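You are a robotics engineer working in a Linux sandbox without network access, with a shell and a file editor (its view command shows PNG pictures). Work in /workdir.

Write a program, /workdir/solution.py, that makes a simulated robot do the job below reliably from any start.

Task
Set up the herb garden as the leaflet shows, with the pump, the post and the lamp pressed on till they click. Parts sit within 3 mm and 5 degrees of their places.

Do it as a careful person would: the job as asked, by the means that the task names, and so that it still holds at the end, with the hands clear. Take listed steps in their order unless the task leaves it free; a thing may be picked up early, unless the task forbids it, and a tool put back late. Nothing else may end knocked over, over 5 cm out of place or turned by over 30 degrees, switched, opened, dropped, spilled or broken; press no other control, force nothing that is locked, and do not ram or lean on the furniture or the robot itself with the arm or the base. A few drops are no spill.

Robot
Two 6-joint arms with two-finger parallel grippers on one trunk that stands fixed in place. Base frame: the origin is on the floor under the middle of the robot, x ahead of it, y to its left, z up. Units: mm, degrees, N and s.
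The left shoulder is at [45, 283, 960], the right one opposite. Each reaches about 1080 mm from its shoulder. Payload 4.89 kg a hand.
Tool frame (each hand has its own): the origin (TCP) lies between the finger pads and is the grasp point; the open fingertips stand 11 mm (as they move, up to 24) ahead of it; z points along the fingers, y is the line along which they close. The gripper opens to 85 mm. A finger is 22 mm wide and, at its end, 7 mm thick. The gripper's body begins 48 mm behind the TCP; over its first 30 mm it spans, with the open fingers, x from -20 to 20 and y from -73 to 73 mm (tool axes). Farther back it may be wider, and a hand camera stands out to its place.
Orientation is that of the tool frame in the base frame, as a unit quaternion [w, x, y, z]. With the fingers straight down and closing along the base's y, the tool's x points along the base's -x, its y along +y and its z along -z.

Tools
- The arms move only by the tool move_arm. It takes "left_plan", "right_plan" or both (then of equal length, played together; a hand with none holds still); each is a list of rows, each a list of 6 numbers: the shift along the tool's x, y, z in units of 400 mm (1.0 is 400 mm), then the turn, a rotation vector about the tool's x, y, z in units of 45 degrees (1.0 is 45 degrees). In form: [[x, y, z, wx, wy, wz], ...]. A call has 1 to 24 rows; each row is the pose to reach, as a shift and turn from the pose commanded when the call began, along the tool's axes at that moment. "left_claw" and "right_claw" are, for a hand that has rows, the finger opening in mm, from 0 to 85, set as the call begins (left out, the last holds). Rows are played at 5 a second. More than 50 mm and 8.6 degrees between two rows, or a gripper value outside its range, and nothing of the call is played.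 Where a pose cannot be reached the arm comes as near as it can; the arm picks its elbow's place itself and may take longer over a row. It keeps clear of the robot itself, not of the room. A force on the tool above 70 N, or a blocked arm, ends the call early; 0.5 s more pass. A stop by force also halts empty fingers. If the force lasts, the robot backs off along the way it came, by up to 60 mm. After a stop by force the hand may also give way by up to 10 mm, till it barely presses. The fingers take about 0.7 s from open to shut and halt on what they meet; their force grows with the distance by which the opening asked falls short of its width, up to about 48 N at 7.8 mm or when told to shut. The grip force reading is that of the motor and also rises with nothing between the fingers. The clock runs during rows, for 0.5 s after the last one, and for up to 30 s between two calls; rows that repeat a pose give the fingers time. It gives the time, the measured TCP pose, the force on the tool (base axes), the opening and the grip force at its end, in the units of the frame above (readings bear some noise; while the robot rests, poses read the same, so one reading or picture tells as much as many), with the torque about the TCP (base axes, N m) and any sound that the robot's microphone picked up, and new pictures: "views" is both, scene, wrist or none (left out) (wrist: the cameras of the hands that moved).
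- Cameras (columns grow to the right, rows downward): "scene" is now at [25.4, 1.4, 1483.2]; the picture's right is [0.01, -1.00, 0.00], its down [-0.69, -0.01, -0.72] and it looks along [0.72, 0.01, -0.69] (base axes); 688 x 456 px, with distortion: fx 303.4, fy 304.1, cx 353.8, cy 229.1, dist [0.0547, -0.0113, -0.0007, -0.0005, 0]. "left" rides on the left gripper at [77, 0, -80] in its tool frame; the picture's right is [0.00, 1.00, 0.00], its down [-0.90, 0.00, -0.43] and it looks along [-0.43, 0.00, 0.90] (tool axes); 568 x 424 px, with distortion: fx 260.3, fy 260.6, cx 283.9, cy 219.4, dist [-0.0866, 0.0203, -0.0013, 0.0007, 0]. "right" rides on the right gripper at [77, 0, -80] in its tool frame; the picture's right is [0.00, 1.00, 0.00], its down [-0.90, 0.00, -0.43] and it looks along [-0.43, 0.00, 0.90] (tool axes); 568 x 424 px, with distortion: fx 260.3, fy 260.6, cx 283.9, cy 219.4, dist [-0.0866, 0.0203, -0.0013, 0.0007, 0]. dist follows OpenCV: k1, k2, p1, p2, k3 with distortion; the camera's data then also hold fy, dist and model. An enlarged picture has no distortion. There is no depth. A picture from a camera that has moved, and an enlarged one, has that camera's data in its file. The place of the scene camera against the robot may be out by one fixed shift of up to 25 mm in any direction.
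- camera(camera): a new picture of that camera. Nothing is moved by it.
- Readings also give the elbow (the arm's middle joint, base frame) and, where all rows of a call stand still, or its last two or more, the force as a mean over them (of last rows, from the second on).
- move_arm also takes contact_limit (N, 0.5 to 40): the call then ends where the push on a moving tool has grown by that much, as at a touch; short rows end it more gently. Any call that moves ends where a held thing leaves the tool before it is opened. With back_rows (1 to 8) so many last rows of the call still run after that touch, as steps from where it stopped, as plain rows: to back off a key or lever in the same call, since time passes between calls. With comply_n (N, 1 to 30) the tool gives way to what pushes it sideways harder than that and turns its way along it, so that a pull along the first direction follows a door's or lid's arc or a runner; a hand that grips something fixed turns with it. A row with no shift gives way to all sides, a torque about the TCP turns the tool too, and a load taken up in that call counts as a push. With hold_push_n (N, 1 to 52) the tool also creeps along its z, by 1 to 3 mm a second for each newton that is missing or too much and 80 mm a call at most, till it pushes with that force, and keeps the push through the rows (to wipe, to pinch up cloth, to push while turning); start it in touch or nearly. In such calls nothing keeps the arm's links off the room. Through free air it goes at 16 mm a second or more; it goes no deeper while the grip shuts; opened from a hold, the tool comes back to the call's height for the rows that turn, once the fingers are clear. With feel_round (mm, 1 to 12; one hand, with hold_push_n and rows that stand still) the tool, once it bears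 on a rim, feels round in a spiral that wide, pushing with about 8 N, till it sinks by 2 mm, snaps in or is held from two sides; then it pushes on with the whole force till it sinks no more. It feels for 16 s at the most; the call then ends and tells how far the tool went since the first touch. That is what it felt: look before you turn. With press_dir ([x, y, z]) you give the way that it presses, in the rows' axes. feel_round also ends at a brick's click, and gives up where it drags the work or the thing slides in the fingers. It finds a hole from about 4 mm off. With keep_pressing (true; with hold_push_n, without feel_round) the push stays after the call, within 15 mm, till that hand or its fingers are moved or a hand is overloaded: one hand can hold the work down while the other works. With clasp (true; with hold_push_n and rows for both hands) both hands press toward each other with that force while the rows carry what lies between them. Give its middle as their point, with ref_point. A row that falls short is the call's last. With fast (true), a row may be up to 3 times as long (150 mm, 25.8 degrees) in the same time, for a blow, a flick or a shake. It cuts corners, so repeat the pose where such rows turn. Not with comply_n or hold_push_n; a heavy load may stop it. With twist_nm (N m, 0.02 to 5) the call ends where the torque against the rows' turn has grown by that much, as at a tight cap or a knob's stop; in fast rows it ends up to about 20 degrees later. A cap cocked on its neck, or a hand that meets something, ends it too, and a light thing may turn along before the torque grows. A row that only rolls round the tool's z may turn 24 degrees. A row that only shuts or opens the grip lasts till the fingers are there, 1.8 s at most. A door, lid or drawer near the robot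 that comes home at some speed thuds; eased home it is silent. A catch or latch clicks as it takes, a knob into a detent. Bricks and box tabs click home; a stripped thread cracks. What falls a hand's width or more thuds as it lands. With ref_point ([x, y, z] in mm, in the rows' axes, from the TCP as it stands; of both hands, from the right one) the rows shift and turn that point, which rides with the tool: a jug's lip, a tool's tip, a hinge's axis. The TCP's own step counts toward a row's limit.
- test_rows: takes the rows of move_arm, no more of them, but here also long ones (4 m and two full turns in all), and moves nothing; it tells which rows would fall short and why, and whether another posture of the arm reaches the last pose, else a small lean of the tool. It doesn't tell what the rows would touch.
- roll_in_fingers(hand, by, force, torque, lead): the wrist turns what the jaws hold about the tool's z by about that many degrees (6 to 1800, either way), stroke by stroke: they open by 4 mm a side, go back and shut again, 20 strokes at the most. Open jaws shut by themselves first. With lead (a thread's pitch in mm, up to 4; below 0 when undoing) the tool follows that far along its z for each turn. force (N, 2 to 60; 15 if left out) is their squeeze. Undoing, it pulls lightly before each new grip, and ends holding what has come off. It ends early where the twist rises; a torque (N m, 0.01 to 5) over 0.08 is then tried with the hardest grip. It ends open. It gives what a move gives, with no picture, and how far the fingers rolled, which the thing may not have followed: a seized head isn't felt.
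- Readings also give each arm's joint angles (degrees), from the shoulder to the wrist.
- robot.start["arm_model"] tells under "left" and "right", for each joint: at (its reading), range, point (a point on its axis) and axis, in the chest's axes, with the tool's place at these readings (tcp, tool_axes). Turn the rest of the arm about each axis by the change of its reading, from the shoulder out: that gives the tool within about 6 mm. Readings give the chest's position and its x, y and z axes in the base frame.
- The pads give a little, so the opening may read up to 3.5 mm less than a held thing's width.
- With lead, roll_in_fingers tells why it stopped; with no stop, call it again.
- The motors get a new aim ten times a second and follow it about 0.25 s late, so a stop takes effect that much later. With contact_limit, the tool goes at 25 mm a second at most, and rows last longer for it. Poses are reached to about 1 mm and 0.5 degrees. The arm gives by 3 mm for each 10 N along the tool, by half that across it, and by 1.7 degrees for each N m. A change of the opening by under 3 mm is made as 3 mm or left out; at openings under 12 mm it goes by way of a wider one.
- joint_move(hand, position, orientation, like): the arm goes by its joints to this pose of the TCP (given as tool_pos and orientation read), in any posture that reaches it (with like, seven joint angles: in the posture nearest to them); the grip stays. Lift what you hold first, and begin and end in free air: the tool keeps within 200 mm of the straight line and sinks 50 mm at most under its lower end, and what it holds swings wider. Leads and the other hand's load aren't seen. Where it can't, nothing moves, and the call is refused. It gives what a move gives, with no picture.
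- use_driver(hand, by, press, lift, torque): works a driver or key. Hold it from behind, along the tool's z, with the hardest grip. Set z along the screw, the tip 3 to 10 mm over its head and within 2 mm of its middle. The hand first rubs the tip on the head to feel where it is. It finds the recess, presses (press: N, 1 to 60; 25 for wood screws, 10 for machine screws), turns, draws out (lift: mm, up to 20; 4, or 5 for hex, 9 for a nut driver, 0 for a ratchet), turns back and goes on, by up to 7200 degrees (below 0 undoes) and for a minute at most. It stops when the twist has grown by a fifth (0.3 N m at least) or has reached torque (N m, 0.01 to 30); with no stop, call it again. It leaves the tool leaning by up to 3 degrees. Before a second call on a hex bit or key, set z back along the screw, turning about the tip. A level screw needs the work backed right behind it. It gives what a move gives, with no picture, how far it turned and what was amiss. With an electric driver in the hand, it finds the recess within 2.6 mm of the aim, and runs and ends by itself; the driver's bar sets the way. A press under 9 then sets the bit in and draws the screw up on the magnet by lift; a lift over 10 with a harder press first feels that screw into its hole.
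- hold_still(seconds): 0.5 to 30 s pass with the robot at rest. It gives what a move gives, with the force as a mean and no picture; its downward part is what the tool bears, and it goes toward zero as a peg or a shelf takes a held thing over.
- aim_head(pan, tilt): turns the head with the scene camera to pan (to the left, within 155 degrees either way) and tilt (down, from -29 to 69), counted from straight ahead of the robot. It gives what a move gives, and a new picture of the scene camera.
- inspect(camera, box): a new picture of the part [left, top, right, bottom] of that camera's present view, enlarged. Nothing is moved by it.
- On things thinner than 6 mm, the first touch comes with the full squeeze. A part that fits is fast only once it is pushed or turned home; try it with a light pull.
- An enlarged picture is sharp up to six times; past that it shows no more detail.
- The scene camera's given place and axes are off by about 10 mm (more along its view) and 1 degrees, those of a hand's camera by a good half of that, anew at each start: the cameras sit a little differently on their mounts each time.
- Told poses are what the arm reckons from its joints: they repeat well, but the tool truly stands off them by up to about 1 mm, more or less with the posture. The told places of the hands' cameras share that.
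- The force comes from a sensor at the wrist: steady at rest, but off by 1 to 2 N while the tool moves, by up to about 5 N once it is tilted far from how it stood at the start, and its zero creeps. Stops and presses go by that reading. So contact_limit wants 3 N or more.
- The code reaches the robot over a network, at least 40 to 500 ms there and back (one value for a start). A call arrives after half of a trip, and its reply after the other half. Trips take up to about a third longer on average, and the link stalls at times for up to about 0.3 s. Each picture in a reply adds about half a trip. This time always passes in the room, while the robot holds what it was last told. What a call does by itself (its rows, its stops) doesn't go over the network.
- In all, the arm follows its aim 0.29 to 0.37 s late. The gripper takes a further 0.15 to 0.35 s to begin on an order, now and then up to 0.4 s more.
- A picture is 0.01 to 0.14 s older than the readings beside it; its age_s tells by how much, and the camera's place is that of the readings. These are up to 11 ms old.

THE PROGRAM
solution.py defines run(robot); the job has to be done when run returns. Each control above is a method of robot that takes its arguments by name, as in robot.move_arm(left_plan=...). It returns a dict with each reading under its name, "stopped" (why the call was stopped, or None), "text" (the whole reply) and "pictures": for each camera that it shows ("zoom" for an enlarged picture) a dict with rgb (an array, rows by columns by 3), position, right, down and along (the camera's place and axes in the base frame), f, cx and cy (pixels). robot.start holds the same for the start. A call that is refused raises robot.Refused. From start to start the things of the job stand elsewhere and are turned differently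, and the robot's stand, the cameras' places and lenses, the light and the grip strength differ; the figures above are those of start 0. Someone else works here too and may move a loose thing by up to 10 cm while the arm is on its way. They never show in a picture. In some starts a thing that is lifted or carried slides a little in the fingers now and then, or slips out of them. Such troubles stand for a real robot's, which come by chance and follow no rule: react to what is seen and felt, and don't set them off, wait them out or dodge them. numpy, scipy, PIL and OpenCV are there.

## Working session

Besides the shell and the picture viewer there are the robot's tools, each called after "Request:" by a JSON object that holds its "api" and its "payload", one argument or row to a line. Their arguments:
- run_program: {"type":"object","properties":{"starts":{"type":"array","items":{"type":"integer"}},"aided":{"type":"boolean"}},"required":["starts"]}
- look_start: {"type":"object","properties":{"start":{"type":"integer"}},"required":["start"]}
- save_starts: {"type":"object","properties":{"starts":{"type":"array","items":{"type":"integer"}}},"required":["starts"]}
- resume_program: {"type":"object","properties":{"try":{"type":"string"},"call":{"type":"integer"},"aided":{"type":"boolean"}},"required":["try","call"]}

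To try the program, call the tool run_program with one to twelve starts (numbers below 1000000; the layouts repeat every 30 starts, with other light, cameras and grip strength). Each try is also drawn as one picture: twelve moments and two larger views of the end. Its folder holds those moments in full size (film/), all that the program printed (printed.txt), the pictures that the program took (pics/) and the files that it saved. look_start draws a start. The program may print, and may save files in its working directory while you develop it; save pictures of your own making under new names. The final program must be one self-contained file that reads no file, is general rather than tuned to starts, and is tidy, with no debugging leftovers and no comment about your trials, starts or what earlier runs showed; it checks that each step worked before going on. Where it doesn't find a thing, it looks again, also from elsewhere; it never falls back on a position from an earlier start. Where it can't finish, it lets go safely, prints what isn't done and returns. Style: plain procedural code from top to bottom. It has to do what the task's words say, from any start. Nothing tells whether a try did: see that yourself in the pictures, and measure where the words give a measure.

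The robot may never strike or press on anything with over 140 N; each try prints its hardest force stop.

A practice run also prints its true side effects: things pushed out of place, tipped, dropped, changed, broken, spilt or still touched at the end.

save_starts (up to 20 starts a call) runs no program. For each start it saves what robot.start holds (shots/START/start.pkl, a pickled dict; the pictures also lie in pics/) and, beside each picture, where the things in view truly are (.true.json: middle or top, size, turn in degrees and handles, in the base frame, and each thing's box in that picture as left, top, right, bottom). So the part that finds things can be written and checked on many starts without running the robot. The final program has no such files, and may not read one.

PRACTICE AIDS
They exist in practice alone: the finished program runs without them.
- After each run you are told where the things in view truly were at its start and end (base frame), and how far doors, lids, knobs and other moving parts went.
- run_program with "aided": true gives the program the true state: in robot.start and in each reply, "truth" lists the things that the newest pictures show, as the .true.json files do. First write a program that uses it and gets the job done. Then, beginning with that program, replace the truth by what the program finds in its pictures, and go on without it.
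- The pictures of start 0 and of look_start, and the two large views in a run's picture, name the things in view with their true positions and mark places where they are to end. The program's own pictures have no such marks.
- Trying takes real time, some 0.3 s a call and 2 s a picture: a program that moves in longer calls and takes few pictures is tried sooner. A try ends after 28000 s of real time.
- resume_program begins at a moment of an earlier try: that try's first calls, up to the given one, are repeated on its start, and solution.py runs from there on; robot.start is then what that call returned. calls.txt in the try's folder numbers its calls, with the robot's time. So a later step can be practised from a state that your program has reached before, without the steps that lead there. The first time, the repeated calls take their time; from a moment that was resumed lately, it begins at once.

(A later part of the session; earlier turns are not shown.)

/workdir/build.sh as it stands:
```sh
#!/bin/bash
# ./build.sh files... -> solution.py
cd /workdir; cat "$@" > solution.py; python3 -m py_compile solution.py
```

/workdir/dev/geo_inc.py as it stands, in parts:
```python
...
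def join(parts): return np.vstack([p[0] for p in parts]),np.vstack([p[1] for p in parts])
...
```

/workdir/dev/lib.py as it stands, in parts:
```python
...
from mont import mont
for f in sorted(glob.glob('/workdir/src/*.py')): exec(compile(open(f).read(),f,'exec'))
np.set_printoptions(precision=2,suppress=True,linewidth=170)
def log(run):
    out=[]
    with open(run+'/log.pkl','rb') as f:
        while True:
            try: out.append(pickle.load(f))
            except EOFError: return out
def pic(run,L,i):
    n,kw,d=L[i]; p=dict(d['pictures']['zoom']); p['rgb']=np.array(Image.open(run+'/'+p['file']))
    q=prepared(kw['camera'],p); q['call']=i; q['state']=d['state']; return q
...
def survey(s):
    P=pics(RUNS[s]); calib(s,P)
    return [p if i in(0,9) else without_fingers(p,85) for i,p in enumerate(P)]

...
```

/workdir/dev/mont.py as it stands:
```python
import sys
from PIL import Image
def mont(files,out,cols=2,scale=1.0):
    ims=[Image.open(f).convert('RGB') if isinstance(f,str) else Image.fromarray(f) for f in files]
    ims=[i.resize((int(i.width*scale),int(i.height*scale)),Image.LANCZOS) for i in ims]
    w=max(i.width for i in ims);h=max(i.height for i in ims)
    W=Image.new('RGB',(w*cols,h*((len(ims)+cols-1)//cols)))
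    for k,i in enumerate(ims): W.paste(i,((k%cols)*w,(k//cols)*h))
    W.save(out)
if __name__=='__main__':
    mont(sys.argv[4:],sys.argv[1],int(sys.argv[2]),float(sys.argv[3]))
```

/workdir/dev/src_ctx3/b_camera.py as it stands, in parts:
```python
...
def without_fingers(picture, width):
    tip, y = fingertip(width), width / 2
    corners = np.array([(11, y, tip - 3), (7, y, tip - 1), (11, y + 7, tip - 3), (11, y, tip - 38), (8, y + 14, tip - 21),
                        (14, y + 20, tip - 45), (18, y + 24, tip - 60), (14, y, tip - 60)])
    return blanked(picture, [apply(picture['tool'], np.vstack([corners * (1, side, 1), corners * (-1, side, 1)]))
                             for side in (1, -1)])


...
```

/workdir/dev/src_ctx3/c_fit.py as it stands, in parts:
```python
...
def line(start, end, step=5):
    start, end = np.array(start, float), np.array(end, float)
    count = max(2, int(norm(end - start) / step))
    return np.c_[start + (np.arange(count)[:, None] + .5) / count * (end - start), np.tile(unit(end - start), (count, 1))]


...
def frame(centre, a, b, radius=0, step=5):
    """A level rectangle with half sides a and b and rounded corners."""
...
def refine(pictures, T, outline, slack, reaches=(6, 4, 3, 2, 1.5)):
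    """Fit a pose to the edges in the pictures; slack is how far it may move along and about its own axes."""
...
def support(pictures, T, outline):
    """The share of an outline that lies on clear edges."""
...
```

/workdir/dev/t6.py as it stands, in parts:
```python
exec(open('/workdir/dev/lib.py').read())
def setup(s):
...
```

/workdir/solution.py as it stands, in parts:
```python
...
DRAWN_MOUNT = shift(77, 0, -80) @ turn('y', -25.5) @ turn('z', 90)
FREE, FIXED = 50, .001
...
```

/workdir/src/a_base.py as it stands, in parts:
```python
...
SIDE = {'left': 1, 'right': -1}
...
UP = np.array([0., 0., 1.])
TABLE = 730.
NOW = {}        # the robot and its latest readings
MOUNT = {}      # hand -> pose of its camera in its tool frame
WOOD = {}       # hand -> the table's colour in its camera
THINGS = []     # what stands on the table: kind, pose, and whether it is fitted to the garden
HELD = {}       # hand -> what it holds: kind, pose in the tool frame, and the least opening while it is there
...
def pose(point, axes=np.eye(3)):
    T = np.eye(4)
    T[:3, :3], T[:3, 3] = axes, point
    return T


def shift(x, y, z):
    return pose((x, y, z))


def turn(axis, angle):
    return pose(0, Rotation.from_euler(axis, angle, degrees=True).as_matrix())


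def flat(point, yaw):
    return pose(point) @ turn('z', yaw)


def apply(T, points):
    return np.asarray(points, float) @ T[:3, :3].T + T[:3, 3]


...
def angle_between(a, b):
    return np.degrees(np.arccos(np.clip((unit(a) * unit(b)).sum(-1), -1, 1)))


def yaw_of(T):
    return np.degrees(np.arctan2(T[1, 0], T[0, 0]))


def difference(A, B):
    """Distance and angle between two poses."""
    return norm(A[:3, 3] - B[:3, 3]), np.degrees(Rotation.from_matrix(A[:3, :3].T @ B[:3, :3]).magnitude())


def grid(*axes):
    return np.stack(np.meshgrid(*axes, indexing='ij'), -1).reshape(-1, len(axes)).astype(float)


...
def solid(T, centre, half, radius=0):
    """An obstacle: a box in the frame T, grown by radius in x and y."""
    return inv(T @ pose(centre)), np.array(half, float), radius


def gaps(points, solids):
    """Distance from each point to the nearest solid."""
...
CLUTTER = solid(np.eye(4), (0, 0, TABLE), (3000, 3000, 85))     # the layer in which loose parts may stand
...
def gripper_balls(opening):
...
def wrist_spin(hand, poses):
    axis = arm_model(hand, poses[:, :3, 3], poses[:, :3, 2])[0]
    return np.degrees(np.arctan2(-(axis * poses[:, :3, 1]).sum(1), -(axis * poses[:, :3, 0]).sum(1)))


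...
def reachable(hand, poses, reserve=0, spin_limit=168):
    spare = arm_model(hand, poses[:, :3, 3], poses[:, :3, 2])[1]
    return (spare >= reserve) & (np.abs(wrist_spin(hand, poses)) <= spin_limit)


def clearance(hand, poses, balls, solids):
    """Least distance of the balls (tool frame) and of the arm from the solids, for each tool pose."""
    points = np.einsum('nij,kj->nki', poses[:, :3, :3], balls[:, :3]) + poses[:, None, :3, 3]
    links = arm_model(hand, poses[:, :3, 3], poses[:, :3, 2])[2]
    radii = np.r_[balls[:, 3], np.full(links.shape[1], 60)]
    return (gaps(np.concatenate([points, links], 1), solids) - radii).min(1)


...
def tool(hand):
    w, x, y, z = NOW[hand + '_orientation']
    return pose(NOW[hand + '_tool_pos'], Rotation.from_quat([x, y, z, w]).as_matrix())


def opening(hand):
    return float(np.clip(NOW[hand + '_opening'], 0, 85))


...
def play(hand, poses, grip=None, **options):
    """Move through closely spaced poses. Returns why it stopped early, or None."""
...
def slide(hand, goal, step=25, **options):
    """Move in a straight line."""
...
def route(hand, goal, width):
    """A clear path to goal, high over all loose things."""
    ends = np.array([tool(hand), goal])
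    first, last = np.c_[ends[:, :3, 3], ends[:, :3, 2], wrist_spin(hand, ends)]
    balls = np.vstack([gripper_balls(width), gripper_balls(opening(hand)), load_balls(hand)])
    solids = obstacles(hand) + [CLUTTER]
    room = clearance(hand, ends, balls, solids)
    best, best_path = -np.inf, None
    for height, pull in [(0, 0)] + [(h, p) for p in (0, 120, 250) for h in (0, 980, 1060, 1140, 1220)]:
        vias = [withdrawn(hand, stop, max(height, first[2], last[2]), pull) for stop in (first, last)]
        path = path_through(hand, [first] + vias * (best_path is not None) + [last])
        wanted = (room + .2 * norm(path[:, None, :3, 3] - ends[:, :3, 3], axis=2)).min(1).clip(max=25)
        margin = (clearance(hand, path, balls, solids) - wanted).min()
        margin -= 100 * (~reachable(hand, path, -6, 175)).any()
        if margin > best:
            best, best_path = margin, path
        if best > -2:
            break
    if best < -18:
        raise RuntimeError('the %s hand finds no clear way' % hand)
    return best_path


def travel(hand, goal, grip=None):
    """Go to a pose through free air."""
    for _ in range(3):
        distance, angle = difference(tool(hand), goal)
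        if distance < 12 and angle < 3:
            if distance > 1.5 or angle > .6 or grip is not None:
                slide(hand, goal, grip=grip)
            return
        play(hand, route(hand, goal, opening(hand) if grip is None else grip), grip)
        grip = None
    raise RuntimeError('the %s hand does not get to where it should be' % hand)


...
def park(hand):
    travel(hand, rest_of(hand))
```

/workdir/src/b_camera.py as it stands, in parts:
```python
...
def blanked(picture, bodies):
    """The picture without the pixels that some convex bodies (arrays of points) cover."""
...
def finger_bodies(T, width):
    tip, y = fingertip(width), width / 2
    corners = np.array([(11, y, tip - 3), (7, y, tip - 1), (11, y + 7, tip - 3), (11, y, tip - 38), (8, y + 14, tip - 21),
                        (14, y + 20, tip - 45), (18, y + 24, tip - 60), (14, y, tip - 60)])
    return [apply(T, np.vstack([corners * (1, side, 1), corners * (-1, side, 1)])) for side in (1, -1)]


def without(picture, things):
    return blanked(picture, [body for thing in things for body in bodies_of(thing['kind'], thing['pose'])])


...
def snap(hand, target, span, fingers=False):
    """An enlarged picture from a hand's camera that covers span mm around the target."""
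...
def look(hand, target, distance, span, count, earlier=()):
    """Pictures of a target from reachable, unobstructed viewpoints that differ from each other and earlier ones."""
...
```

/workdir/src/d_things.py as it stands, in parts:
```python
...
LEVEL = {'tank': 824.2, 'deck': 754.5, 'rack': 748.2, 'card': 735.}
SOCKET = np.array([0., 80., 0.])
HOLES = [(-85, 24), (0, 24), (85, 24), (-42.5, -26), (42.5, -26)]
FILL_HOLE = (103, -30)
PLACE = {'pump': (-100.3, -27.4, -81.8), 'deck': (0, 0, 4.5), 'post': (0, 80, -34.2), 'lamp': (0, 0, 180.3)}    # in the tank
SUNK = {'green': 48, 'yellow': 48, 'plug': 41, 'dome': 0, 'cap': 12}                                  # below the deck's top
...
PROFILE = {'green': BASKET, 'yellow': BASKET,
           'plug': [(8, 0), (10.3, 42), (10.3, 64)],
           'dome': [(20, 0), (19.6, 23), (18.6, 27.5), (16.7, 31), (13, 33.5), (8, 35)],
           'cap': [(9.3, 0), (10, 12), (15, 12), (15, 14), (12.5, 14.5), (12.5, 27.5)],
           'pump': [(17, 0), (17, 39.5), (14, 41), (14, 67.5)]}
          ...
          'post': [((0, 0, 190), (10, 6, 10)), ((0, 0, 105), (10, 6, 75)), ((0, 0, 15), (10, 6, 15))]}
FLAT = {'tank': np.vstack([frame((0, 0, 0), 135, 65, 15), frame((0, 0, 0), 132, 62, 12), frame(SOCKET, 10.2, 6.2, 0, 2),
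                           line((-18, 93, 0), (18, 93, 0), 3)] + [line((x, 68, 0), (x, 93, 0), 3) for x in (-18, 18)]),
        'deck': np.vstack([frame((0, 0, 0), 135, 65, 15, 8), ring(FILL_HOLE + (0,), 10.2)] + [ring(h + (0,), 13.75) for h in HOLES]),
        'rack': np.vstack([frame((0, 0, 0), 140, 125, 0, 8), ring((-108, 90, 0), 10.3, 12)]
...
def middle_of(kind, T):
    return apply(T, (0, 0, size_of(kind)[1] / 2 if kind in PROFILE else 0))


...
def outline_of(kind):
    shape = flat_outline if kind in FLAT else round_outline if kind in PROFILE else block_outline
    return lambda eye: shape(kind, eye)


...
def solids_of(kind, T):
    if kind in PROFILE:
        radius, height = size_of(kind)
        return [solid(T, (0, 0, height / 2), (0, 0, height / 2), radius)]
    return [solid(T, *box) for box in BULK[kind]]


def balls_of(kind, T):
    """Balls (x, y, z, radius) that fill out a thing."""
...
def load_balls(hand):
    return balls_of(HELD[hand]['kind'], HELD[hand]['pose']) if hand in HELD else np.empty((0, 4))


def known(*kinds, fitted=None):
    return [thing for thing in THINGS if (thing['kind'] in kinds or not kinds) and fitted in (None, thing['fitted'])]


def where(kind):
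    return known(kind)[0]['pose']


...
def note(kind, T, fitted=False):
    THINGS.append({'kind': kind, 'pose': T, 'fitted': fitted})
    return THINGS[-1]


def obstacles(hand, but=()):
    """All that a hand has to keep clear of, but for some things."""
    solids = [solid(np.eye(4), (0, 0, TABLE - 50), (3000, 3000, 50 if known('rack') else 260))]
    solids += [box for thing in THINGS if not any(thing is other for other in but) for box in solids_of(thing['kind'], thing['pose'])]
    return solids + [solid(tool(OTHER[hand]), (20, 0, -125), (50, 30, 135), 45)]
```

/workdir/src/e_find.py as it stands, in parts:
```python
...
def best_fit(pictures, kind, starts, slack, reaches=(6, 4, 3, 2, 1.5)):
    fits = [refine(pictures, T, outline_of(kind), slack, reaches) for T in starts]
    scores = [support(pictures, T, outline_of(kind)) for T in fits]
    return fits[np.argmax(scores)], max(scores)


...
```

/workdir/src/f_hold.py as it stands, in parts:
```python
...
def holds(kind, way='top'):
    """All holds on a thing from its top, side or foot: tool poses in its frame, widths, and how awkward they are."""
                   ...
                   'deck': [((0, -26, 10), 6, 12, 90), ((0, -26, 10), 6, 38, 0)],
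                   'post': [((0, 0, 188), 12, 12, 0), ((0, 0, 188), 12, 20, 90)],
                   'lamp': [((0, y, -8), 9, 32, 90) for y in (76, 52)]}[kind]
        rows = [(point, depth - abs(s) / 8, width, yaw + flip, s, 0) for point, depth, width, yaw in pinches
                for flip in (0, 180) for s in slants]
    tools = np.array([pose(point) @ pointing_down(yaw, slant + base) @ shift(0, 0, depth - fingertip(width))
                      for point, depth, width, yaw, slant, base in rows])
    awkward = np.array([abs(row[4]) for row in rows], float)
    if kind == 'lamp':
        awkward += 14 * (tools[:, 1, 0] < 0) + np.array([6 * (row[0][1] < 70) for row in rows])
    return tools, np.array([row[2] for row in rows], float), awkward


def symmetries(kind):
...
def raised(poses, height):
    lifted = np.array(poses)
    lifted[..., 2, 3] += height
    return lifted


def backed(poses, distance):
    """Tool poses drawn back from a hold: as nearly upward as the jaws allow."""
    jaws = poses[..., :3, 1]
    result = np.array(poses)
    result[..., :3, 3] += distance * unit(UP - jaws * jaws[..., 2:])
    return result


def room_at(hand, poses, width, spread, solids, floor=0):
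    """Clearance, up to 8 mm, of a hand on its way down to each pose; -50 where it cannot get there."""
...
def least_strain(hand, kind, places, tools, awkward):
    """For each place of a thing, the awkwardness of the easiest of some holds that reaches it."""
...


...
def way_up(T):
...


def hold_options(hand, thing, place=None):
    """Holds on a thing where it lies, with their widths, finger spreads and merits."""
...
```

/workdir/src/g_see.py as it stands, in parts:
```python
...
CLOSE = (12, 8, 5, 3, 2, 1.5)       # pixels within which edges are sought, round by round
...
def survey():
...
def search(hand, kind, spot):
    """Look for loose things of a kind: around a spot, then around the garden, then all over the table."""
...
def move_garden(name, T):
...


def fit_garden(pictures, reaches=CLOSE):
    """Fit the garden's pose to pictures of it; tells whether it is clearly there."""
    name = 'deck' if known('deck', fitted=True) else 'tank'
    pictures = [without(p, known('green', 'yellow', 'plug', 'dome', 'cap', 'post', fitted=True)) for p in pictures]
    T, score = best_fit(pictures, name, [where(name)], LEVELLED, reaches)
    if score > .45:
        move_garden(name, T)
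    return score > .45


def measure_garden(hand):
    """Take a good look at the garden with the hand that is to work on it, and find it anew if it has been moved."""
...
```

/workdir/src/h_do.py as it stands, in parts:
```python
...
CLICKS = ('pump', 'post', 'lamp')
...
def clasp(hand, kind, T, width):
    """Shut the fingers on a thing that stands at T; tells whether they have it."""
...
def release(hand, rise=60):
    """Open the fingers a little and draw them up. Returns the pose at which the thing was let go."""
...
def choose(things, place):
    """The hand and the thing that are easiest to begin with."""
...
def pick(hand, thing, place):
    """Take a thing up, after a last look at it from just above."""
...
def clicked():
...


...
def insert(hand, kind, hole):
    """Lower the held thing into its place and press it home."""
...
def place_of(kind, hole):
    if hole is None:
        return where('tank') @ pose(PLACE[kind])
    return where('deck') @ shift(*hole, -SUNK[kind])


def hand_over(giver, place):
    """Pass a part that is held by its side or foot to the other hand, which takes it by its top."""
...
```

```bash
cd /workdir; cat > src/i_run.py <<'E'

# ---------------------------------------------------------------- bringing the tank within reach

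def strain_at(places, usable):
    """For tank poses, how awkward the hands' poses will be when they fit the parts."""
    strains = [least_strain(hand, kind, places @ pose(PLACE[kind]), *usable[kind]) - free
               for hand, kind, free in (('left', 'deck', 24), ('right', 'post', 24), ('left', 'lamp', 26))]
    tools, _, awkward = holds('green')
    strains += [least_strain(hand, 'pump', places @ pose(PLACE['pump']), tools[::24], awkward[::24]) - 12 for hand in SIDE]
    holes = [least_strain('right', 'green', places @ shift(*hole, -44), tools[::24], awkward[::24]) for hole in HOLES + [FILL_HOLE]]
    return np.maximum(strains + [np.max(holes, 0) - 24], 0).sum(0)


def tank_path(goal):
    start = where('tank')
    angle = yaw_of(inv(start) @ goal)
    return np.array([flat(start[:3, 3] + k * (goal - start)[:3, 3], yaw_of(start) + k * angle) for k in np.linspace(0, 1, 9)])


def tank_hold(goal):
    """The easiest hold by the socket that carries the tank to goal: awkwardness, hand, hold and width."""
    best, path = (99,), tank_path(goal)
    for hand in SIDE:
        solids = obstacles(hand, known('tank'))[:-1]
        for hold, width, awkward in zip(*holds('tank')):
            poses = path @ hold
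            if awkward < best[0] and np.abs(np.diff(wrist_spin(hand, poses))).max() < 90 \
                    and room_at(hand, poses, width, 16, solids).min() > 5:
                best = (awkward, hand, hold, width)
    return best


def better_place():
    """The nearest free place for the tank from which all parts can be fitted with ease, or None if it may stay."""
    usable = {}
    for hand, kind in (('left', 'deck'), ('right', 'post'), ('left', 'lamp')):
        merits = hold_options(hand, known(kind)[0])[3]
        tools, _, awkward = holds(kind)
        usable[kind] = tools[merits > merits.max() - 9], awkward[merits > merits.max() - 9]
    start = where('tank')
    moves = grid(range(-240, 61, 20), range(-140, 141, 20), range(-60, 61, 15))
    costs = 8 + .06 * norm(moves[:, :2], axis=1) + .2 * np.abs(moves[:, 2])
    solids = obstacles('left', known('tank'))[1:-1] + [solid(where('corner'), (-490, 0, 0), (500, 3000, 3000))]
    balls = balls_of('tank', np.eye(4))[:, :3]
    room = min(gaps(apply(start, balls), solids).min() - 5, 15)
    least, best = strain_at(start[None], usable)[0], None
    for (x, y, angle), cost in zip(moves[np.argsort(costs)], np.sort(costs)):
        goal = shift(x, y, 0) @ start @ turn('z', angle)
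        if cost < least and gaps(apply(goal, balls), solids).min() > 26:
            cost += strain_at(goal[None], usable)[0]
            if cost < least and min(gaps(apply(T, balls), solids).min() for T in raised(tank_path(goal), 8)) > room:
                cost += .2 * tank_hold(goal)[0] + 1000 * (tank_hold(goal)[0] > 36)
                least, best = min((least, best), (cost, goal), key=lambda option: option[0])
    return best


def shift_tank():
    """Carry the empty tank a little way, just clear of the table, if the arms cannot serve it where it stands."""
    goal = better_place()
    if goal is None:
        return
    _, hand, hold, width = tank_hold(goal)
    measure_garden(hand)
    travel(hand, backed(where('tank') @ hold, 55), width + 16)
    fit_garden([snap(hand, apply(where('tank'), SOCKET), 300)])
    slide(hand, where('tank') @ hold, 4, contact_limit=6)
    if difference(tool(hand), where('tank') @ hold)[0] < 4 and clasp(hand, 'tank', where('tank'), width):
        slide(hand, raised(tool(hand), 14), 3)
        slide(hand, raised(goal @ hold, 12), 8)
        slide(hand, raised(goal @ hold, -3), 2)
        move_garden('tank', release(hand))
        where('tank')[:] = flat((*where('tank')[:2, 3], LEVEL['tank']), yaw_of(where('tank')))
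    else:
        slide(hand, backed(tool(hand), 55), 12, grip=width + 16)
    measure_garden(hand)


# ---------------------------------------------------------------- the job

STEPS = ([('pump', None), ('deck', None)] + list(zip(['green'] * 3 + ['yellow'] * 2, HOLES)) + [('plug', hole) for hole in HOLES]
         + [('dome', hole) for hole in HOLES] + [('cap', FILL_HOLE), ('post', None), ('lamp', None)])


def sits(hand, kind, hole):
    """Look whether a thing that has been let go sits in its place. Returns its pose, or None."""
    shown = {'plug': 51, 'post': 36}.get(kind, SUNK.get(kind, -999))

    def outline(eye):
        rows = outline_of(kind)(eye)
        return rows[rows[:, 2] >= shown - .1]

    place = place_of(kind, hole)
    target = apply(place, (0, 0, 170 if kind == 'post' else max(shown, 0)))
    pictures = [] if kind in ('deck', 'lamp') else [snap(hand, target, 200)]
    for _ in range(2):
        if pictures:
            T = refine(pictures, place, outline, (2, 2, 2, 1.5, 1.5, FIXED if kind in PROFILE else 2), CLOSE)
            distance, angle = norm(apply(inv(T) @ place, apply(inv(place), target)) - apply(inv(place), target)), difference(T, place)[1]
            if support(pictures, T, outline) > .45 and distance < 3 and angle < 4:
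                return T
        pictures = look(hand, target, 260, 200 if kind in PROFILE else 380, 2)
    return None


def set_down(hand):
    """Put what a hand holds on a free spot of the table."""
    load = HELD[hand]
    here = tool(hand)
    poses = np.array([shift(x - here[0, 3], y - here[1, 3], 0) @ here for x, y in grid(range(680, 1000, 20), range(-500, 500, 20))])
    balls = np.vstack([gripper_balls(85), load_balls(hand)])
    poses = raised(poses, TABLE - (apply(here, balls[:, :3])[:, 2] - balls[:, 3]).min())
    room = np.minimum(clearance(hand, poses, balls, obstacles(hand)[1:]), 30) - .02 * norm(poses[:, :3, 3] - here[:3, 3], axis=1)
    goal = poses[np.argmax(room - 100 * ~(reachable(hand, poses, 5) & reachable(hand, raised(poses, 100), 5)))]
    travel(hand, raised(goal, 100))
    slide(hand, raised(goal, -4), 3, contact_limit=4)
    note(load['kind'], release(hand))


def fit(kind, hole):
    """One step of the leaflet: fetch a thing, put it in its place and see that it sits there."""
    hand = 'left' if kind in ('deck', 'lamp') else 'right'
    spot = None
    for _ in range(6):
        try:
            if spot is not None or not known(kind, fitted=False):
                search(hand, kind, tool(hand)[:3, 3] if spot is None else spot)
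            hand, thing = choose(known(kind, fitted=False), place_of(kind, hole))
            spot = middle_of(kind, thing['pose'])
            if kind in ('deck', 'lamp'):
                measure_garden(hand)
            if not pick(hand, thing, place_of(kind, hole)):
                continue
            spot = None
            if way_up(thing['pose']) != 'top':
                hand = hand_over(hand, place_of(kind, hole))
            insert(hand, kind, hole)
            thing = note(kind, release(hand))
            T = sits(hand, kind, hole)
            if T is not None and (kind not in CLICKS or clicked()):
                thing.update(pose=T if kind == 'deck' else place_of(kind, hole), fitted=True)
                return
            spot = middle_of(kind, thing['pose'])
        except RuntimeError as trouble:
            print('Trying again, as', trouble)
            spot = tool(hand)[:3, 3]
            for holder in list(HELD):
                set_down(holder)
    raise RuntimeError('the %s could not be fitted' % kind)


def run(robot):
    NOW.update(robot.start, robot=robot, sounds=[])
    MOUNT.update(left=DRAWN_MOUNT, right=DRAWN_MOUNT)
    done = 0
    try:
        survey()
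        shift_tank()
        for kind, hole in STEPS:
            fit(kind, hole)
            done += 1
        print('The herb garden is set up.')
    except (RuntimeError, robot.Refused) as trouble:
        print('Stopped, as %s. Not fitted: %s.' % (trouble, ', '.join(kind for kind, _ in STEPS[done:])))
    for hand in SIDE:
        park(hand)
E
python3 - <<'E'
def sub(f,a,b,n=1):
    s=open('/workdir/src/'+f).read(); assert a in s,(f,a); open('/workdir/src/'+f,'w').write(s.replace(a,b))
sub('h_do.py',"""    if hole is None:
        return where('tank') @ pose(PLACE[kind])
""","""    if kind == 'lamp':
        return where('post') @ pose(np.subtract(PLACE['lamp'], PLACE['post']))
    if hole is None:
        return where('tank') @ pose(PLACE[kind])
""")
sub('g_see.py',"""    pictures = [without(p, known('green', 'yellow', 'plug', 'dome', 'cap', 'post', fitted=True)) for p in pictures]
    T, score = best_fit(pictures, name, [where(name)], LEVELLED, reaches)
    if score > .45:
        move_garden(name, T)
    return score > .45
""","""    pictures = [without(p, known('green', 'yellow', 'plug', 'dome', 'cap', fitted=True)) for p in pictures]
    T, score = best_fit([without(p, known('post')) for p in pictures], name, [where(name)], LEVELLED, reaches)
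    if score > .45:
        move_garden(name, T)
    if known('post', fitted=True):
        where('post')[:] = refine(pictures, where('post'), outline_of('post'), (.7, .7, .7, .7, .7, .5), CLOSE[2:])
    elif known('cap', fitted=True):
        where('tank')[:] = refine(pictures, where('tank'), outline_of('socket'), (1, 1, .3, .1, .1, .1), CLOSE[2:])
    return score > .45
""")
sub('d_things.py',"""FLAT = {'tank': np.vstack([frame((0, 0, 0), 135, 65, 15), frame((0, 0, 0), 132, 62, 12), frame(SOCKET, 10.2, 6.2, 0, 2),
                           line((-18, 93, 0), (18, 93, 0), 3)] + [line((x, 68, 0), (x, 93, 0), 3) for x in (-18, 18)]),
""","""SOCKET_TOP = np.vstack([frame(SOCKET, 10.2, 6.2, 0, 2), line((-18, 93, 0), (18, 93, 0), 3)]
                       + [line((x, 68, 0), (x, 93, 0), 3) for x in (-18, 18)])
FLAT = {'tank': np.vstack([frame((0, 0, 0), 135, 65, 15), frame((0, 0, 0), 132, 62, 12), SOCKET_TOP]),
        'socket': SOCKET_TOP,
""")
E
cat > dev/rec.py <<'E'

import pickle, time as _time, traceback
from PIL import Image
np.set_printoptions(precision=1, suppress=True, linewidth=200)
class Rec:
    def __init__(s, robot):
        s.r = robot; s.start = robot.start; s.Refused = robot.Refused; s.n = 0; s.last = dict(robot.start)
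        s.keep('start', {}, robot.start)
    def keep(s, name, kw, r):
        d = {k: v for k, v in r.items() if k not in('pictures',)}
        d['pictures'] = {c: {a: b for a, b in p.items() if a != 'rgb'} for c, p in (r.get('pictures') or {}).items()}
        for c, p in (r.get('pictures') or {}).items():
            fn = f'p{s.n:03d}_{c}.png'; d['pictures'][c]['file'] = fn
            Image.fromarray(p['rgb']).save(fn, compress_level=1)
        d['state'] = {k: v for k, v in {**s.last, **d}.items() if k.startswith(('left_', 'right_')) or k == 'time'}
        d['mem'] = (MOUNT, WOOD, THINGS, HELD)
        with open('log.pkl', 'ab') as f: pickle.dump((name, kw, d), f)
        if r.get('stopped') or r.get('heard'): say('  !', name, 'stopped=%s' % str(r.get('stopped'))[:90], 'heard=%s' % r.get('heard'))
        s.n += 1
    def __getattr__(s, name):
        f = getattr(s.r, name)
        def g(**kw):
            r = f(**kw); s.keep(name, kw, r)
            s.last.update({k: v for k, v in r.items() if k != 'pictures'})
            return r
        return g
DEPTH = [0]
def say(*a):
    with open('trace.txt', 'a') as f: print('%3d %4.0f' % (getattr(NOW.get('robot'), 'n', 0), NOW.get('time', 0)), ' ' * DEPTH[0] + ' '.join(map(str, a)), file=f)
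def brief(v):
    if isinstance(v, np.ndarray) and v.shape == (4, 4): return '<%.1f %.1f %.1f y%.1f t%.1f>' % (*v[:3, 3], yaw_of(v), angle_between(v[:3, 2], UP))
    if isinstance(v, dict): return 'pic' if 'rgb' in v else v['kind'] + brief(v['pose'])
    if isinstance(v, (list, tuple)): return '[' + ' '.join(map(brief, v[:4])) + ']'
    if isinstance(v, (float, np.floating)): return '%.2f' % v
    return '' if callable(v) else str(v)
def traced(name, enter=True, extra=None):
    f = globals()[name]
    def g(*a, **k):
        if enter: say(name, *map(brief, a))
        DEPTH[0] += 1
        try: r = f(*a, **k)
        finally: DEPTH[0] -= 1
        if r is not None or extra: say('=' + name, brief(r), extra(*a) if extra else '')
        return r
    globals()[name] = g
def state(hand, *a): return '%s F%s w%.1f g%.0f' % (brief(tool(hand)), np.array(NOW[hand + '_wrist_force']), opening(hand), NOW[hand + '_gripper_force'])
LAST = {}
def keeping(name):
    f = globals()[name]
    def g(*a, **k):
        LAST[name] = f(*a, **k); return LAST[name]
    globals()[name] = g
for _n in ('support', 'belief', 'best_fit'): keeping(_n)
for _n in ('fit', 'search', 'pick', 'hand_over', 'insert', 'measure_garden', 'set_down', 'shift_tank'): traced(_n)
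for _n in ('choose', 'better_place', 'meeting', 'match_fingers', 'line_up'): traced(_n, False)
for _n in ('clasp', 'press', 'release'): traced(_n, False, state)
traced('find_large', False, lambda p, k, *a: '%s %s' % (k, brief(LAST['best_fit'])))
traced('list_parts', False, lambda p, k, *a: brief(known(k, fitted=False)))
traced('fit_loose', False, lambda p, t: '%s s%.2f b%.2f' % (brief(t), LAST['support'], LAST.get('belief', 0)))
traced('fit_garden', False, lambda *a: brief(LAST['best_fit']))
traced('fit_load', False, lambda p: '%s s%.2f' % (brief(HELD[p['hand']]), HELD[p['hand']].get('support', 0)))
traced('sits', False, lambda h, k, hole: 's%.2f place %s' % (LAST['support'], brief(place_of(k, hole))))
_run = run
def run(robot):
    try: _run(Rec(robot))
    except Exception: say(traceback.format_exc()); print(traceback.format_exc()[-500:])
    print('cpu %.0f' % _time.process_time())
E
cat > dev/lib.py.new <<'E'
E
rm dev/lib.py.new; python3 - <<'E'
s=open('/workdir/dev/lib.py').read()
s=s.replace("without_fingers(p,85)","blanked(p,finger_bodies(p['tool'],85))")
s+='''
def restore(L,i):
    d=L[i][2]; m,w,t,h=d['mem']; MOUNT.update(m); WOOD.update(w); THINGS[:]=t; HELD.clear(); HELD.update(h); NOW.update(d['state'])
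def shot(run,L,i):
    restore(L,i); p=pic(run,L,i); h=p['hand']; return blanked(p,finger_bodies(tool(h),opening(h)))
def setup(s):
    W,Pa=pickle.load(open('/workdir/dev/w%d.pkl'%s,'rb')); THINGS[:]=[{'kind':k,'pose':T,'fitted':k=='tank'} for k,T in W.items()]+Pa
    for h in SIDE: NOW[h+'_tool_pos']=[490,340*SIDE[h],1090]; NOW[h+'_orientation']=[0,0,1,0]; NOW[h+'_opening']=85
'''
open('/workdir/dev/lib.py','w').write(s)
E
cat > dev/t7.py <<'E'
exec(open('/workdir/dev/lib.py').read())
_s=strain_at; first=[]
def strain_at(p,u):
    first.append(u); return _s(p,u)
for s in map(int,sys.argv[1:]):
    setup(s); t0=time.time(); g=better_place(); u=first[-1]
    print(s,int(_s(where('tank')[None],u)[0]),'stay' if g is None else ((g-where('tank'))[:2,3].round(),round(yaw_of(inv(where('tank'))@g)),int(_s(g[None],u)[0]),tank_hold(g)[:2]),'%.0fs'%(time.time()-t0),flush=True)
E
export OMP_NUM_THREADS=1; timeout 500 python3 dev/t7.py $(seq 0 14) > /tmp/a.txt 2>&1 & timeout 500 python3 dev/t7.py $(seq 15 29) > /tmp/b.txt 2>&1; wait; cat /tmp/a.txt /tmp/b.txt
```

```text
0 160 (array([-20.,   0.]), 15, 0, (np.float64(0.0), 'left')) 0s
1 0 stay 0s
2 0 stay 0s
3 0 stay 0s
4 0 stay 0s
5 0 stay 0s
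6 0 stay 0s
7 0 stay 0s
8 0 stay 0s
9 0 stay 0s
10 223 (array([-100.,  -40.]), -15, 0, (np.float64(0.0), 'left')) 2s
11 109 (array([-60.,   0.]), 0, 0, (np.float64(0.0), 'left')) 1s
12 0 stay 0s
13 0 stay 0s
14 28 stay 2s
15 18 (array([-60.,   0.]), 0, 0, (np.float64(12.0), 'left')) 0s
16 160 (array([-60., -20.]), 30, 0, (np.float64(12.0), 'left')) 3s
17 12 (array([-20., -20.]), 0, 0, (np.float64(0.0), 'left')) 0s
18 12 (array([-60.,   0.]), 0, 0, (np.float64(0.0), 'left')) 0s
19 87 (array([-20., -20.]), 0, 0, (np.float64(0.0), 'left')) 0s
20 36 (array([-60.,  20.]), 0, 0, (np.float64(0.0), 'right')) 1s
21 87 (array([-80.,   0.]), 0, 0, (np.float64(24.0), 'left')) 1s
22 54 (array([-60.,   0.]), 0, 0, (np.float64(0.0), 'right')) 1s
23 24 stay 1s
24 160 (array([-40., -20.]), 30, 0, (np.float64(12.0), 'left')) 3s
25 12 stay 0s
26 12 (array([  0., -20.]), 0, 0, (np.float64(0.0), 'left')) 0s
27 48 (array([-60.,  20.]), 0, 0, (np.float64(0.0), 'right')) 1s
28 12 stay 0s
29 12 stay 0s
```

```bash
cd /workdir; cat > dev.sh <<'E'
#!/bin/bash
cd /workdir; ./build.sh src/*.py dev/rec.py "$@"
E
chmod +x dev.sh; ./dev.sh
```

```text
(no output)
```

Request:
{"api": "run_program", "payload": {
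  "starts": [0]
}}

```text
start 0: the program ran to its end; ended at 419 s after 231 calls; force stops 5, the hardest at 110 N; side effects: herb dome on the floor; picture: runs/018_start0/film.png
truly, at the start (base frame, mm): garden tank middle [845.0, 36.0, 777.0], turned 75.0 degrees; planting deck middle [694.0, 370.0, 756.0], turned -90.0 degrees; green pod basket middle [674.0, -124.0, 759.0], turned 80.0 degrees; peat plug middle [730.0, -172.0, 767.0], turned -90.0 degrees; pod dome middle [792.0, -172.0, 765.0], turned -90.0 degrees; green pod basket middle [607.0, -215.0, 759.0], turned 178.0 degrees; peat plug middle [730.0, -226.0, 767.0], turned -90.0 degrees; pod dome middle [616.0, -334.0, 747.0], turned -91.0 degrees; green pod basket middle [675.0, -334.0, 764.0], turned -90.0 degrees; peat plug middle [730.0, -280.0, 767.0], turned -90.0 degrees; pod dome middle [792.0, -280.0, 765.0], turned -90.0 degrees; yellow pod basket middle [675.0, -226.0, 764.0], turned -90.0 degrees; peat plug middle [730.0, -334.0, 767.0], turned -90.0 degrees; pod dome middle [954.0, -253.0, 747.0], turned 38.0 degrees; yellow pod basket middle [646.0, -438.0, 759.0], turned -36.0 degrees; peat plug middle [730.0, -388.0, 767.0], turned -90.0 degrees
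truly, at the end (base frame, mm): 
Trying again, as the right hand does not get to where it should be
Trying again, as the right hand does not get to where it should be
Trying again, as no loose pump is to be seen
Trying again, as no loose pump is to be seen
Trying again, as no loose pump is to be seen
Stopped, as the pump could not be fitted. Not fitted: pump, deck, green, green, green, yellow, yellow, plug, plug, plug, plug, plug, dome, dome, dome, dome, dome, cap, post, lamp.
cpu 39
```

```bash
cd /workdir; head -50 runs/018_start0/trace.txt | cut -c1-220
```

```text
  4    5 =match_fingers 0.99 
 18   25 =match_fingers 0.96 
 26   37 =find_large True tank [<858.2 30.6 823.3 y74.4 t0.0> 0.70]
 26   37 =find_large True rack [<769.3 -282.5 748.5 y-90.0 t0.0> 0.69]
 26   37 =find_large True card [<769.1 370.0 736.9 y0.5 t0.0> 0.79]
 26   37 =find_large True deck [<694.1 369.5 754.6 y-89.4 t0.1> 0.93]
 26   37 =find_large True lamp [<816.8 430.9 769.9 y-82.9 t9.4> 0.80]
 26   37 =list_parts None [pump<858.9 -382.7 748.5 y-0.0 t0.4>]
 26   37 =list_parts None [cap<940.7 -181.8 729.3 y-0.0 t0.1>]
 26   37 =list_parts None [green<673.7 -336.3 735.7 y0.0 t0.1> green<673.4 -126.2 729.7 y0.0 t0.2> green<605.9 -217.2 730.5 y0.0 t0.2>]
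 26   37 =list_parts None [yellow<644.4 -440.7 730.0 y0.0 t0.3> yellow<673.5 -228.0 735.3 y0.0 t0.4>]
 26   37 =list_parts None [plug<729.3 -336.5 735.2 y0.0 t0.2> plug<729.3 -282.6 735.3 y-0.0 t0.2> plug<728.9 -390.4 735.1 y-0.0 t0.2> plug<729.3 -228.7 735.3 y-0.0 t0.2>]
 26   37 =list_parts None [dome<953.3 -255.8 729.8 y-0.0 t0.1> dome<791.5 -174.6 748.5 y-0.0 t0.1> dome<615.7 -336.2 730.2 y-0.0 t0.0> dome<792.2 -282.9 748.8 y0.0 t0.0>]
 26   37 shift_tank
 26   37  =better_place <838.2 30.6 823.3 y89.4 t0.0> 
 26   37  measure_garden left
 30   56   =fit_garden True [<858.2 32.2 824.7 y74.8 t0.0> 0.83]
 33   63  =fit_garden True [<858.6 32.3 824.6 y74.7 t0.0> 0.80]
 35   68  =clasp True <783.6 52.9 821.5 y-105.3 t179.7> F[ 1.4 -0.3  0.2] w31.5 g47
 40   79  =release <838.6 30.6 826.1 y89.5 t0.7> <760.9 31.4 877.7 y-90.5 t179.6> F[-0.1 -0.1 -0.4] w41.7 g0
 40   79  measure_garden left
 45   85   =fit_garden True [<837.0 31.1 824.0 y89.7 t0.0> 0.87]
 45   85 fit pump None
 45   85  =choose [right pump<858.9 -382.7 748.5 y-0.0 t0.4>] 
 45   85  pick right pump<858.9 -382.7 748.5 y-0.0 t0.4> <863.9 -69.3 742.2 y89.7 t0.0>
 49   95   =fit_loose True pump<859.2 -381.7 748.0 y0.0 t0.4> s0.75 b0.80
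 52  100   =clasp True <858.9 -381.1 820.4 y-179.7 t179.7> F[-0.2 -0.2  1. ] w27.9 g47
 53  102  =pick True 
 53  102  insert right pump None
 54  102    =fit_load True pump<-1.0 0.3 73.1 y-179.7 t179.5> s0.65
 54  102      ! move_arm stopped=stopped in row 19 (right hand): the force on the tool passed its limit at 106 N (the readi heard=thud, thud, thud, thud
 55  107      ! move_arm stopped=stopped in row 3 (right hand): the force on the tool passed its limit at 110 N (the readin heard=thud, thud, thud
 56  108      ! move_arm stopped=stopped in row 3 (right hand): the force on the tool passed its limit at 100 N (the readin heard=None
 57  109  set_down right
 62  124   =release <680.8 56.6 726.8 y-46.4 t2.5> <680.2 60.1 860.2 y134.0 t177.7> F[ 0.3  0.2 -0.1] w38.1 g0
 62  124  search right pump [861.4 -63.6 933.8]
 69  135   =list_parts None [pump<680.8 56.6 726.8 y-46.4 t2.5>]
 74  145     ! move_arm stopped=stopped in row 8 (right hand): the force on the tool passed its limit at 80 N (the reading heard=None
 76  148     ! move_arm stopped=stopped in row 2 (right hand): the force on the tool passed its limit at 78 N (the reading heard=None
 77  149  search right pump [ 841.7 -132.8  967.6]
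 77  149     ! move_arm stopped=None heard=thud
 85  161   =list_parts None [pump<680.8 56.6 726.8 y-46.4 t2.5>]
 92  173   =list_parts None [pump<675.3 58.5 728.7 y0.0 t0.1>]
 92  173  =choose [right pump<675.3 58.5 728.7 y0.0 t0.1>] 
 92  173  pick right pump<675.3 58.5 728.7 y0.0 t0.1> <863.9 -69.3 742.2 y89.7 t0.0>
 94  177   =fit_loose True pump<675.1 57.6 728.9 y-0.0 t0.1> s0.74 b0.80
 97  182   =clasp True <675.8 57.8 801.9 y-149.8 t179.7> F[-0.7  0.1  1.3] w27.9 g48
 98  184  =pick True 
 98  184  insert right pump None
 99  184    =fit_load True pump<0.7 0.1 72.2 y-149.8 t179.4> s0.63
```

View /workdir/runs/018_start0/film.png

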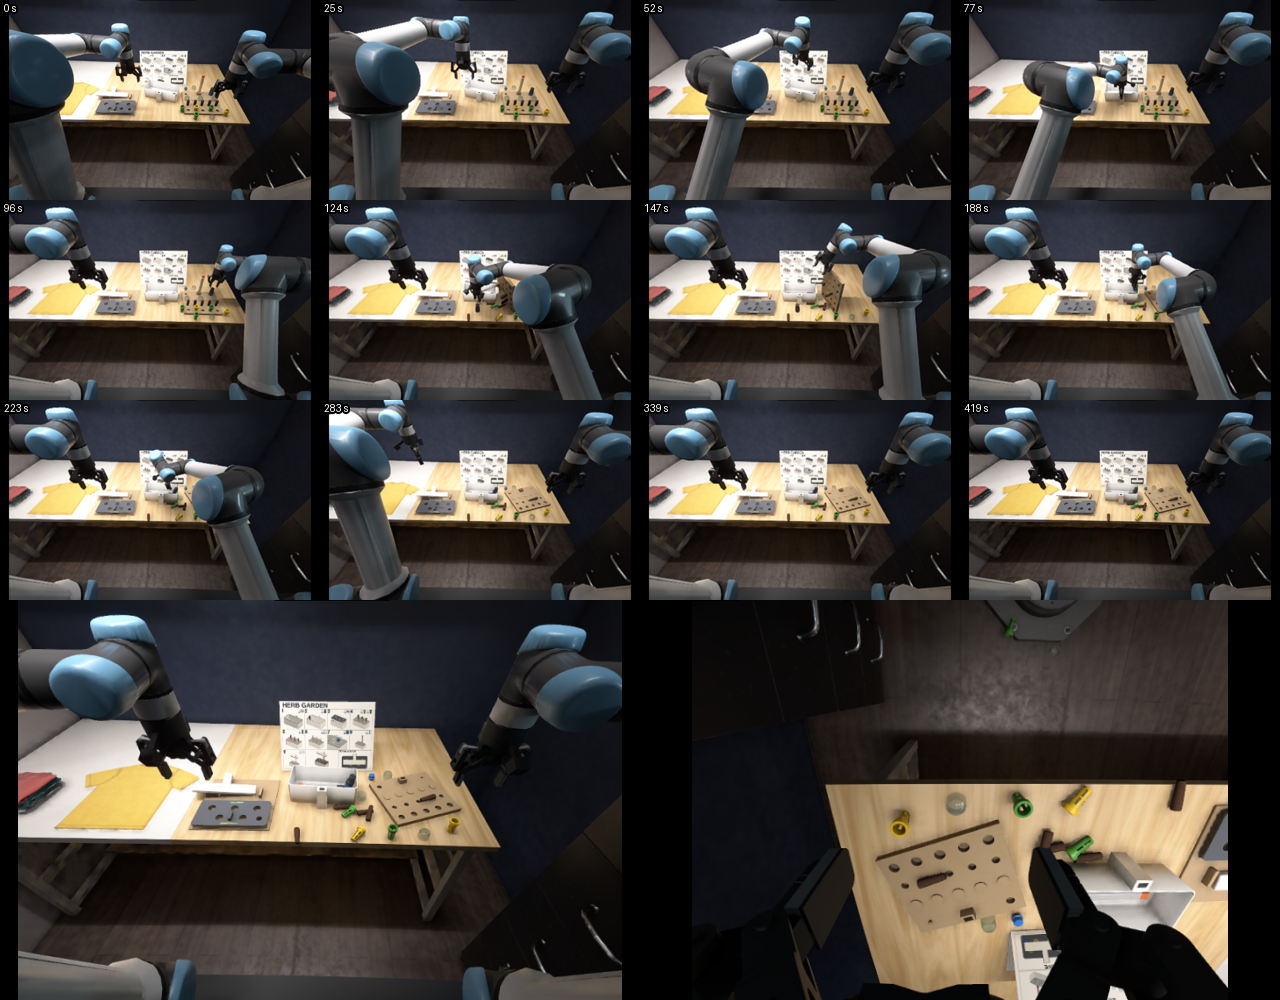

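```bash
cd /workdir; cat > dev/t.py <<'E'
exec(open('/workdir/dev/lib.py').read())
run='/workdir/runs/018_start0'; L=log(run)
restore(L,53); h='right'; T0=tool(h)
rows=np.array(L[54][1]['right_plan']); P=np.array([T0@pose(r[:3]*400,Rotation.from_rotvec(r[3:]*45,degrees=True).as_matrix()) for r in rows])
balls=np.vstack([gripper_balls(28),load_balls(h)])
for T in P: print(T[:3,3],T[:3,2],round(yaw_of(T)),wrist_spin(h,T[None]),clearance(h,T[None],balls,solids_of('post',where('post'))),clearance(h,T[None],balls,obstacles(h)))
print(L[54][2]['text'][:900]); print(where('post'))
E
python3 dev/t.py; sed -n 50,70p runs/018_start0/trace.txt | cut -c1-200
```

```text
[ 858.9  -381.1   882.95] [ 0. -0. -1.] -180 [7.17] [24.53] [24.53]
[ 858.9 -381.1  915.3] [ 0. -0. -1.] -180 [7.17] [31.63] [31.63]
[ 858.9  -381.1   947.65] [ 0. -0. -1.] -180 [7.17] [53.68] [48.23]
[ 858.9 -381.1  980. ] [ 0. -0. -1.] -180 [7.17] [70.7] [48.23]
[ 858.9 -381.1  980. ] [ 0. -0. -1.] -180 [7.17] [70.7] [48.23]
[ 858.4  -346.87  980.  ] [ 0. -0. -1.] 175 [-0.25] [38.11] [38.11]
[ 857.9  -312.65  980.  ] [ 0. -0. -1.] 170 [-7.67] [3.56] [3.56]
[ 857.39 -278.42  980.  ] [ 0. -0. -1.] 165 [-15.1] [-5.13] [-5.13]
[ 856.89 -244.19  980.  ] [-0.  0. -1.] 160 [-22.52] [11.25] [11.25]
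[ 856.39 -209.97  980.  ] [-0.  0. -1.] 155 [-29.95] [45.46] [45.46]
[ 855.89 -175.74  980.  ] [-0.  0. -1.] 150 [-37.37] [77.34] [77.34]
[ 855.39 -141.51  980.  ] [-0.01  0.   -1.  ] 145 [-44.79] [110.86] [87.]
[ 854.89 -107.28  980.  ] [-0.01  0.   -1.  ] 140 [-52.22] [142.22] [83.53]
[854.38 -73.06 980.  ] [-0.01  0.   -1.  ] 135 [-59.64] [173.89] [85.02]
[854.38 -73.06 980.  ] [-0.01  0.   -1.  ] 135 [-59.64] [173.89] [85.02]
[856.68 -72.06 949.33] [-0.01  0.   -1.  ] 135 [-59.64] [162.04] [55.4]
[858.97 -71.06 918.66] [-0.01  0.   -1.  ] 135 [-59.64] [154.89] [27.86]
[861.26 -70.06 887.99] [-0.01  0.   -1.  ] 135 [-59.64] [147.51] [15.12]
[863.55 -69.05 857.32] [-0.01  0.   -1.  ] 135 [-59.64] [118.55] [15.01]
[863.55 -69.05 857.32] [-0.01  0.   -1.  ] 135 [-59.64] [118.55] [15.01]
time: 106.6
left_tool_pos: [490.6, 340.0, 1091.1]
left_orientation: [0.0, 0.0, 1.0, 0.002]
left_wrist_force: [0.1, 0.3, 0.1]
left_moment: [-0.05, 0.02, 0.0]
left_opening: 84.9
left_gripper_force: 0.1
left_joint angles: [-7.2, -9.7, 0.0, 106.4, 96.7, 90.2, -7.1]
left_elbow: [-10.1, 404.1, 1378.8]
right_tool_pos: [860.0, -67.9, 940.6]
right_orientation: [0.004, 0.39, 0.921, -0.006]
right_wrist_force: [-0.3, 1.0, 5.9]
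right_moment: [-0.15, 0.09, -0.02]
right_opening: 26.7
right_gripper_force: 47.9
right_joint angles: [15.2, 61.5, 0.0, 25.7, 87.1, 90.8, 61.0]
right_elbow: [419.0, -316.0, 1163.0]
right joints allow a turn about the tool's z of: [110.0, -230.0]
chest position: [-0.3, 0.1, 960.1]
chest axes: [[1.0, -0.0001, 0.0003], [0.0001, 1.0, -0.0001], [-0.0003, 0.0001, 1.0]]
head pan, tilt: [0.7, 43.7]
heard: thud, thud, thud, thud
stops so far: 1, the hardest at 106 N
stopped in row 19 (r
[[  -0.      1.      0.    859.25]
 [  -1.     -0.      0.   -282.5 ]
 [   0.     -0.      1.    735.49]
 [   0.      0.      0.      1.  ]]
 99  184    =fit_load True pump<0.7 0.1 72.2 y-149.8 t179.4> s0.63
101  188    =fit_load True pump<16.3 0.1 70.9 y-149.4 t169.7> s0.40
101  188    =fit_garden False [<834.9 30.5 824.0 y89.2 t0.0> 0.29]
101  188    measure_garden right
105  194     =fit_garden True [<836.8 30.7 823.2 y86.5 t0.0> 0.81]
108  200    =fit_load True pump<16.6 0.0 71.8 y-149.5 t170.6> s0.38
108  200    =fit_garden True [<836.1 31.0 824.1 y86.6 t0.0> 0.57]
110  201    =fit_load True pump<17.0 0.1 72.0 y-149.5 t170.7> s0.40
110  201    =fit_garden True [<835.0 30.8 824.7 y87.3 t0.0> 0.52]
111  202   =line_up <861.4 -67.2 816.7 y-137.5 t170.7> 
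111  202     ! move_arm stopped=stopped in row 8 (right hand): the force on the tool changed by as much as was asked; the  heard=None
113  206   =press None <862.8 -67.9 822.4 y-137.6 t170.2> F[-3.6 -1.5 23.6] w27.9 g48
114  208   =press None <862.9 -68.0 822.2 y-137.6 t169.8> F[-3.4 -2.4 33.2] w27.9 g48
115  210   =press None <863.8 -67.8 821.8 y-137.6 t169.6> F[-4.6 -4.6 44.8] w27.9 g48
117  215  =release <861.3 -70.5 747.9 y12.2 t1.1> <861.4 -66.3 854.5 y-137.7 t170.6> F[-0.6  0.3  0.3] w38.4 g0
129  231  =sits None s0.20 place <857.7 -70.6 742.9 y87.3 t0.0>
129  231  search right pump [860.7 -70.8 781.6]
136  243   =list_parts None []
142  252   =list_parts None []
152  268   =list_parts None []
162  286   =list_parts None []
```

```bash
cd /workdir; cat > dev/ed.py <<'E'
def sub(f,a,b):
    import glob
    f=glob.glob('/workdir/src/'+f+'*')[0] if '/' not in f else f
    s=open(f).read(); assert s.count(a)==1,(f,s.count(a),a); open(f,'w').write(s.replace(a,b))
def redo(f,name,text):
    import glob,re
    f=glob.glob('/workdir/src/'+f+'*')[0]; s=open(f).read()
    m=re.search(r'^def %s\(.*?(?=\n\n\n|\n*\Z)'%name,s,re.S|re.M); assert m,name
    open(f,'w').write(s[:m.start()]+text.strip('\n')+s[m.end():])
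E
python3 - <<'E'
exec(open('/workdir/dev/ed.py').read())
sub('a',"""    solids = obstacles(hand) + [CLUTTER]
    room = clearance(hand, ends, balls, solids)
""","""    hazards = [(solids, clearance(hand, ends, balls, solids)) for solids in (obstacles(hand), [CLUTTER])]
""")
sub('a',"""        wanted = (room + .2 * norm(path[:, None, :3, 3] - ends[:, :3, 3], axis=2)).min(1).clip(max=25)
        margin = (clearance(hand, path, balls, solids) - wanted).min()
""","""        away = path[:, None, :3, 3] - ends[:, :3, 3]
        growth = .2 * np.abs(away[..., 2]) + .4 * norm(away[..., :2], axis=2)
        margin = min((clearance(hand, path, balls, solids) - (room + growth).min(1).clip(max=25)).min() for solids, room in hazards)
""")
sub('a',"""        play(hand, route(hand, goal, opening(hand) if grip is None else grip), grip)
""","""        if play(hand, route(hand, goal, opening(hand) if grip is None else grip), grip):
            raise RuntimeError('the %s hand was stopped on its way' % hand)
""")
E
./dev.sh
```

```text
(no output)
```

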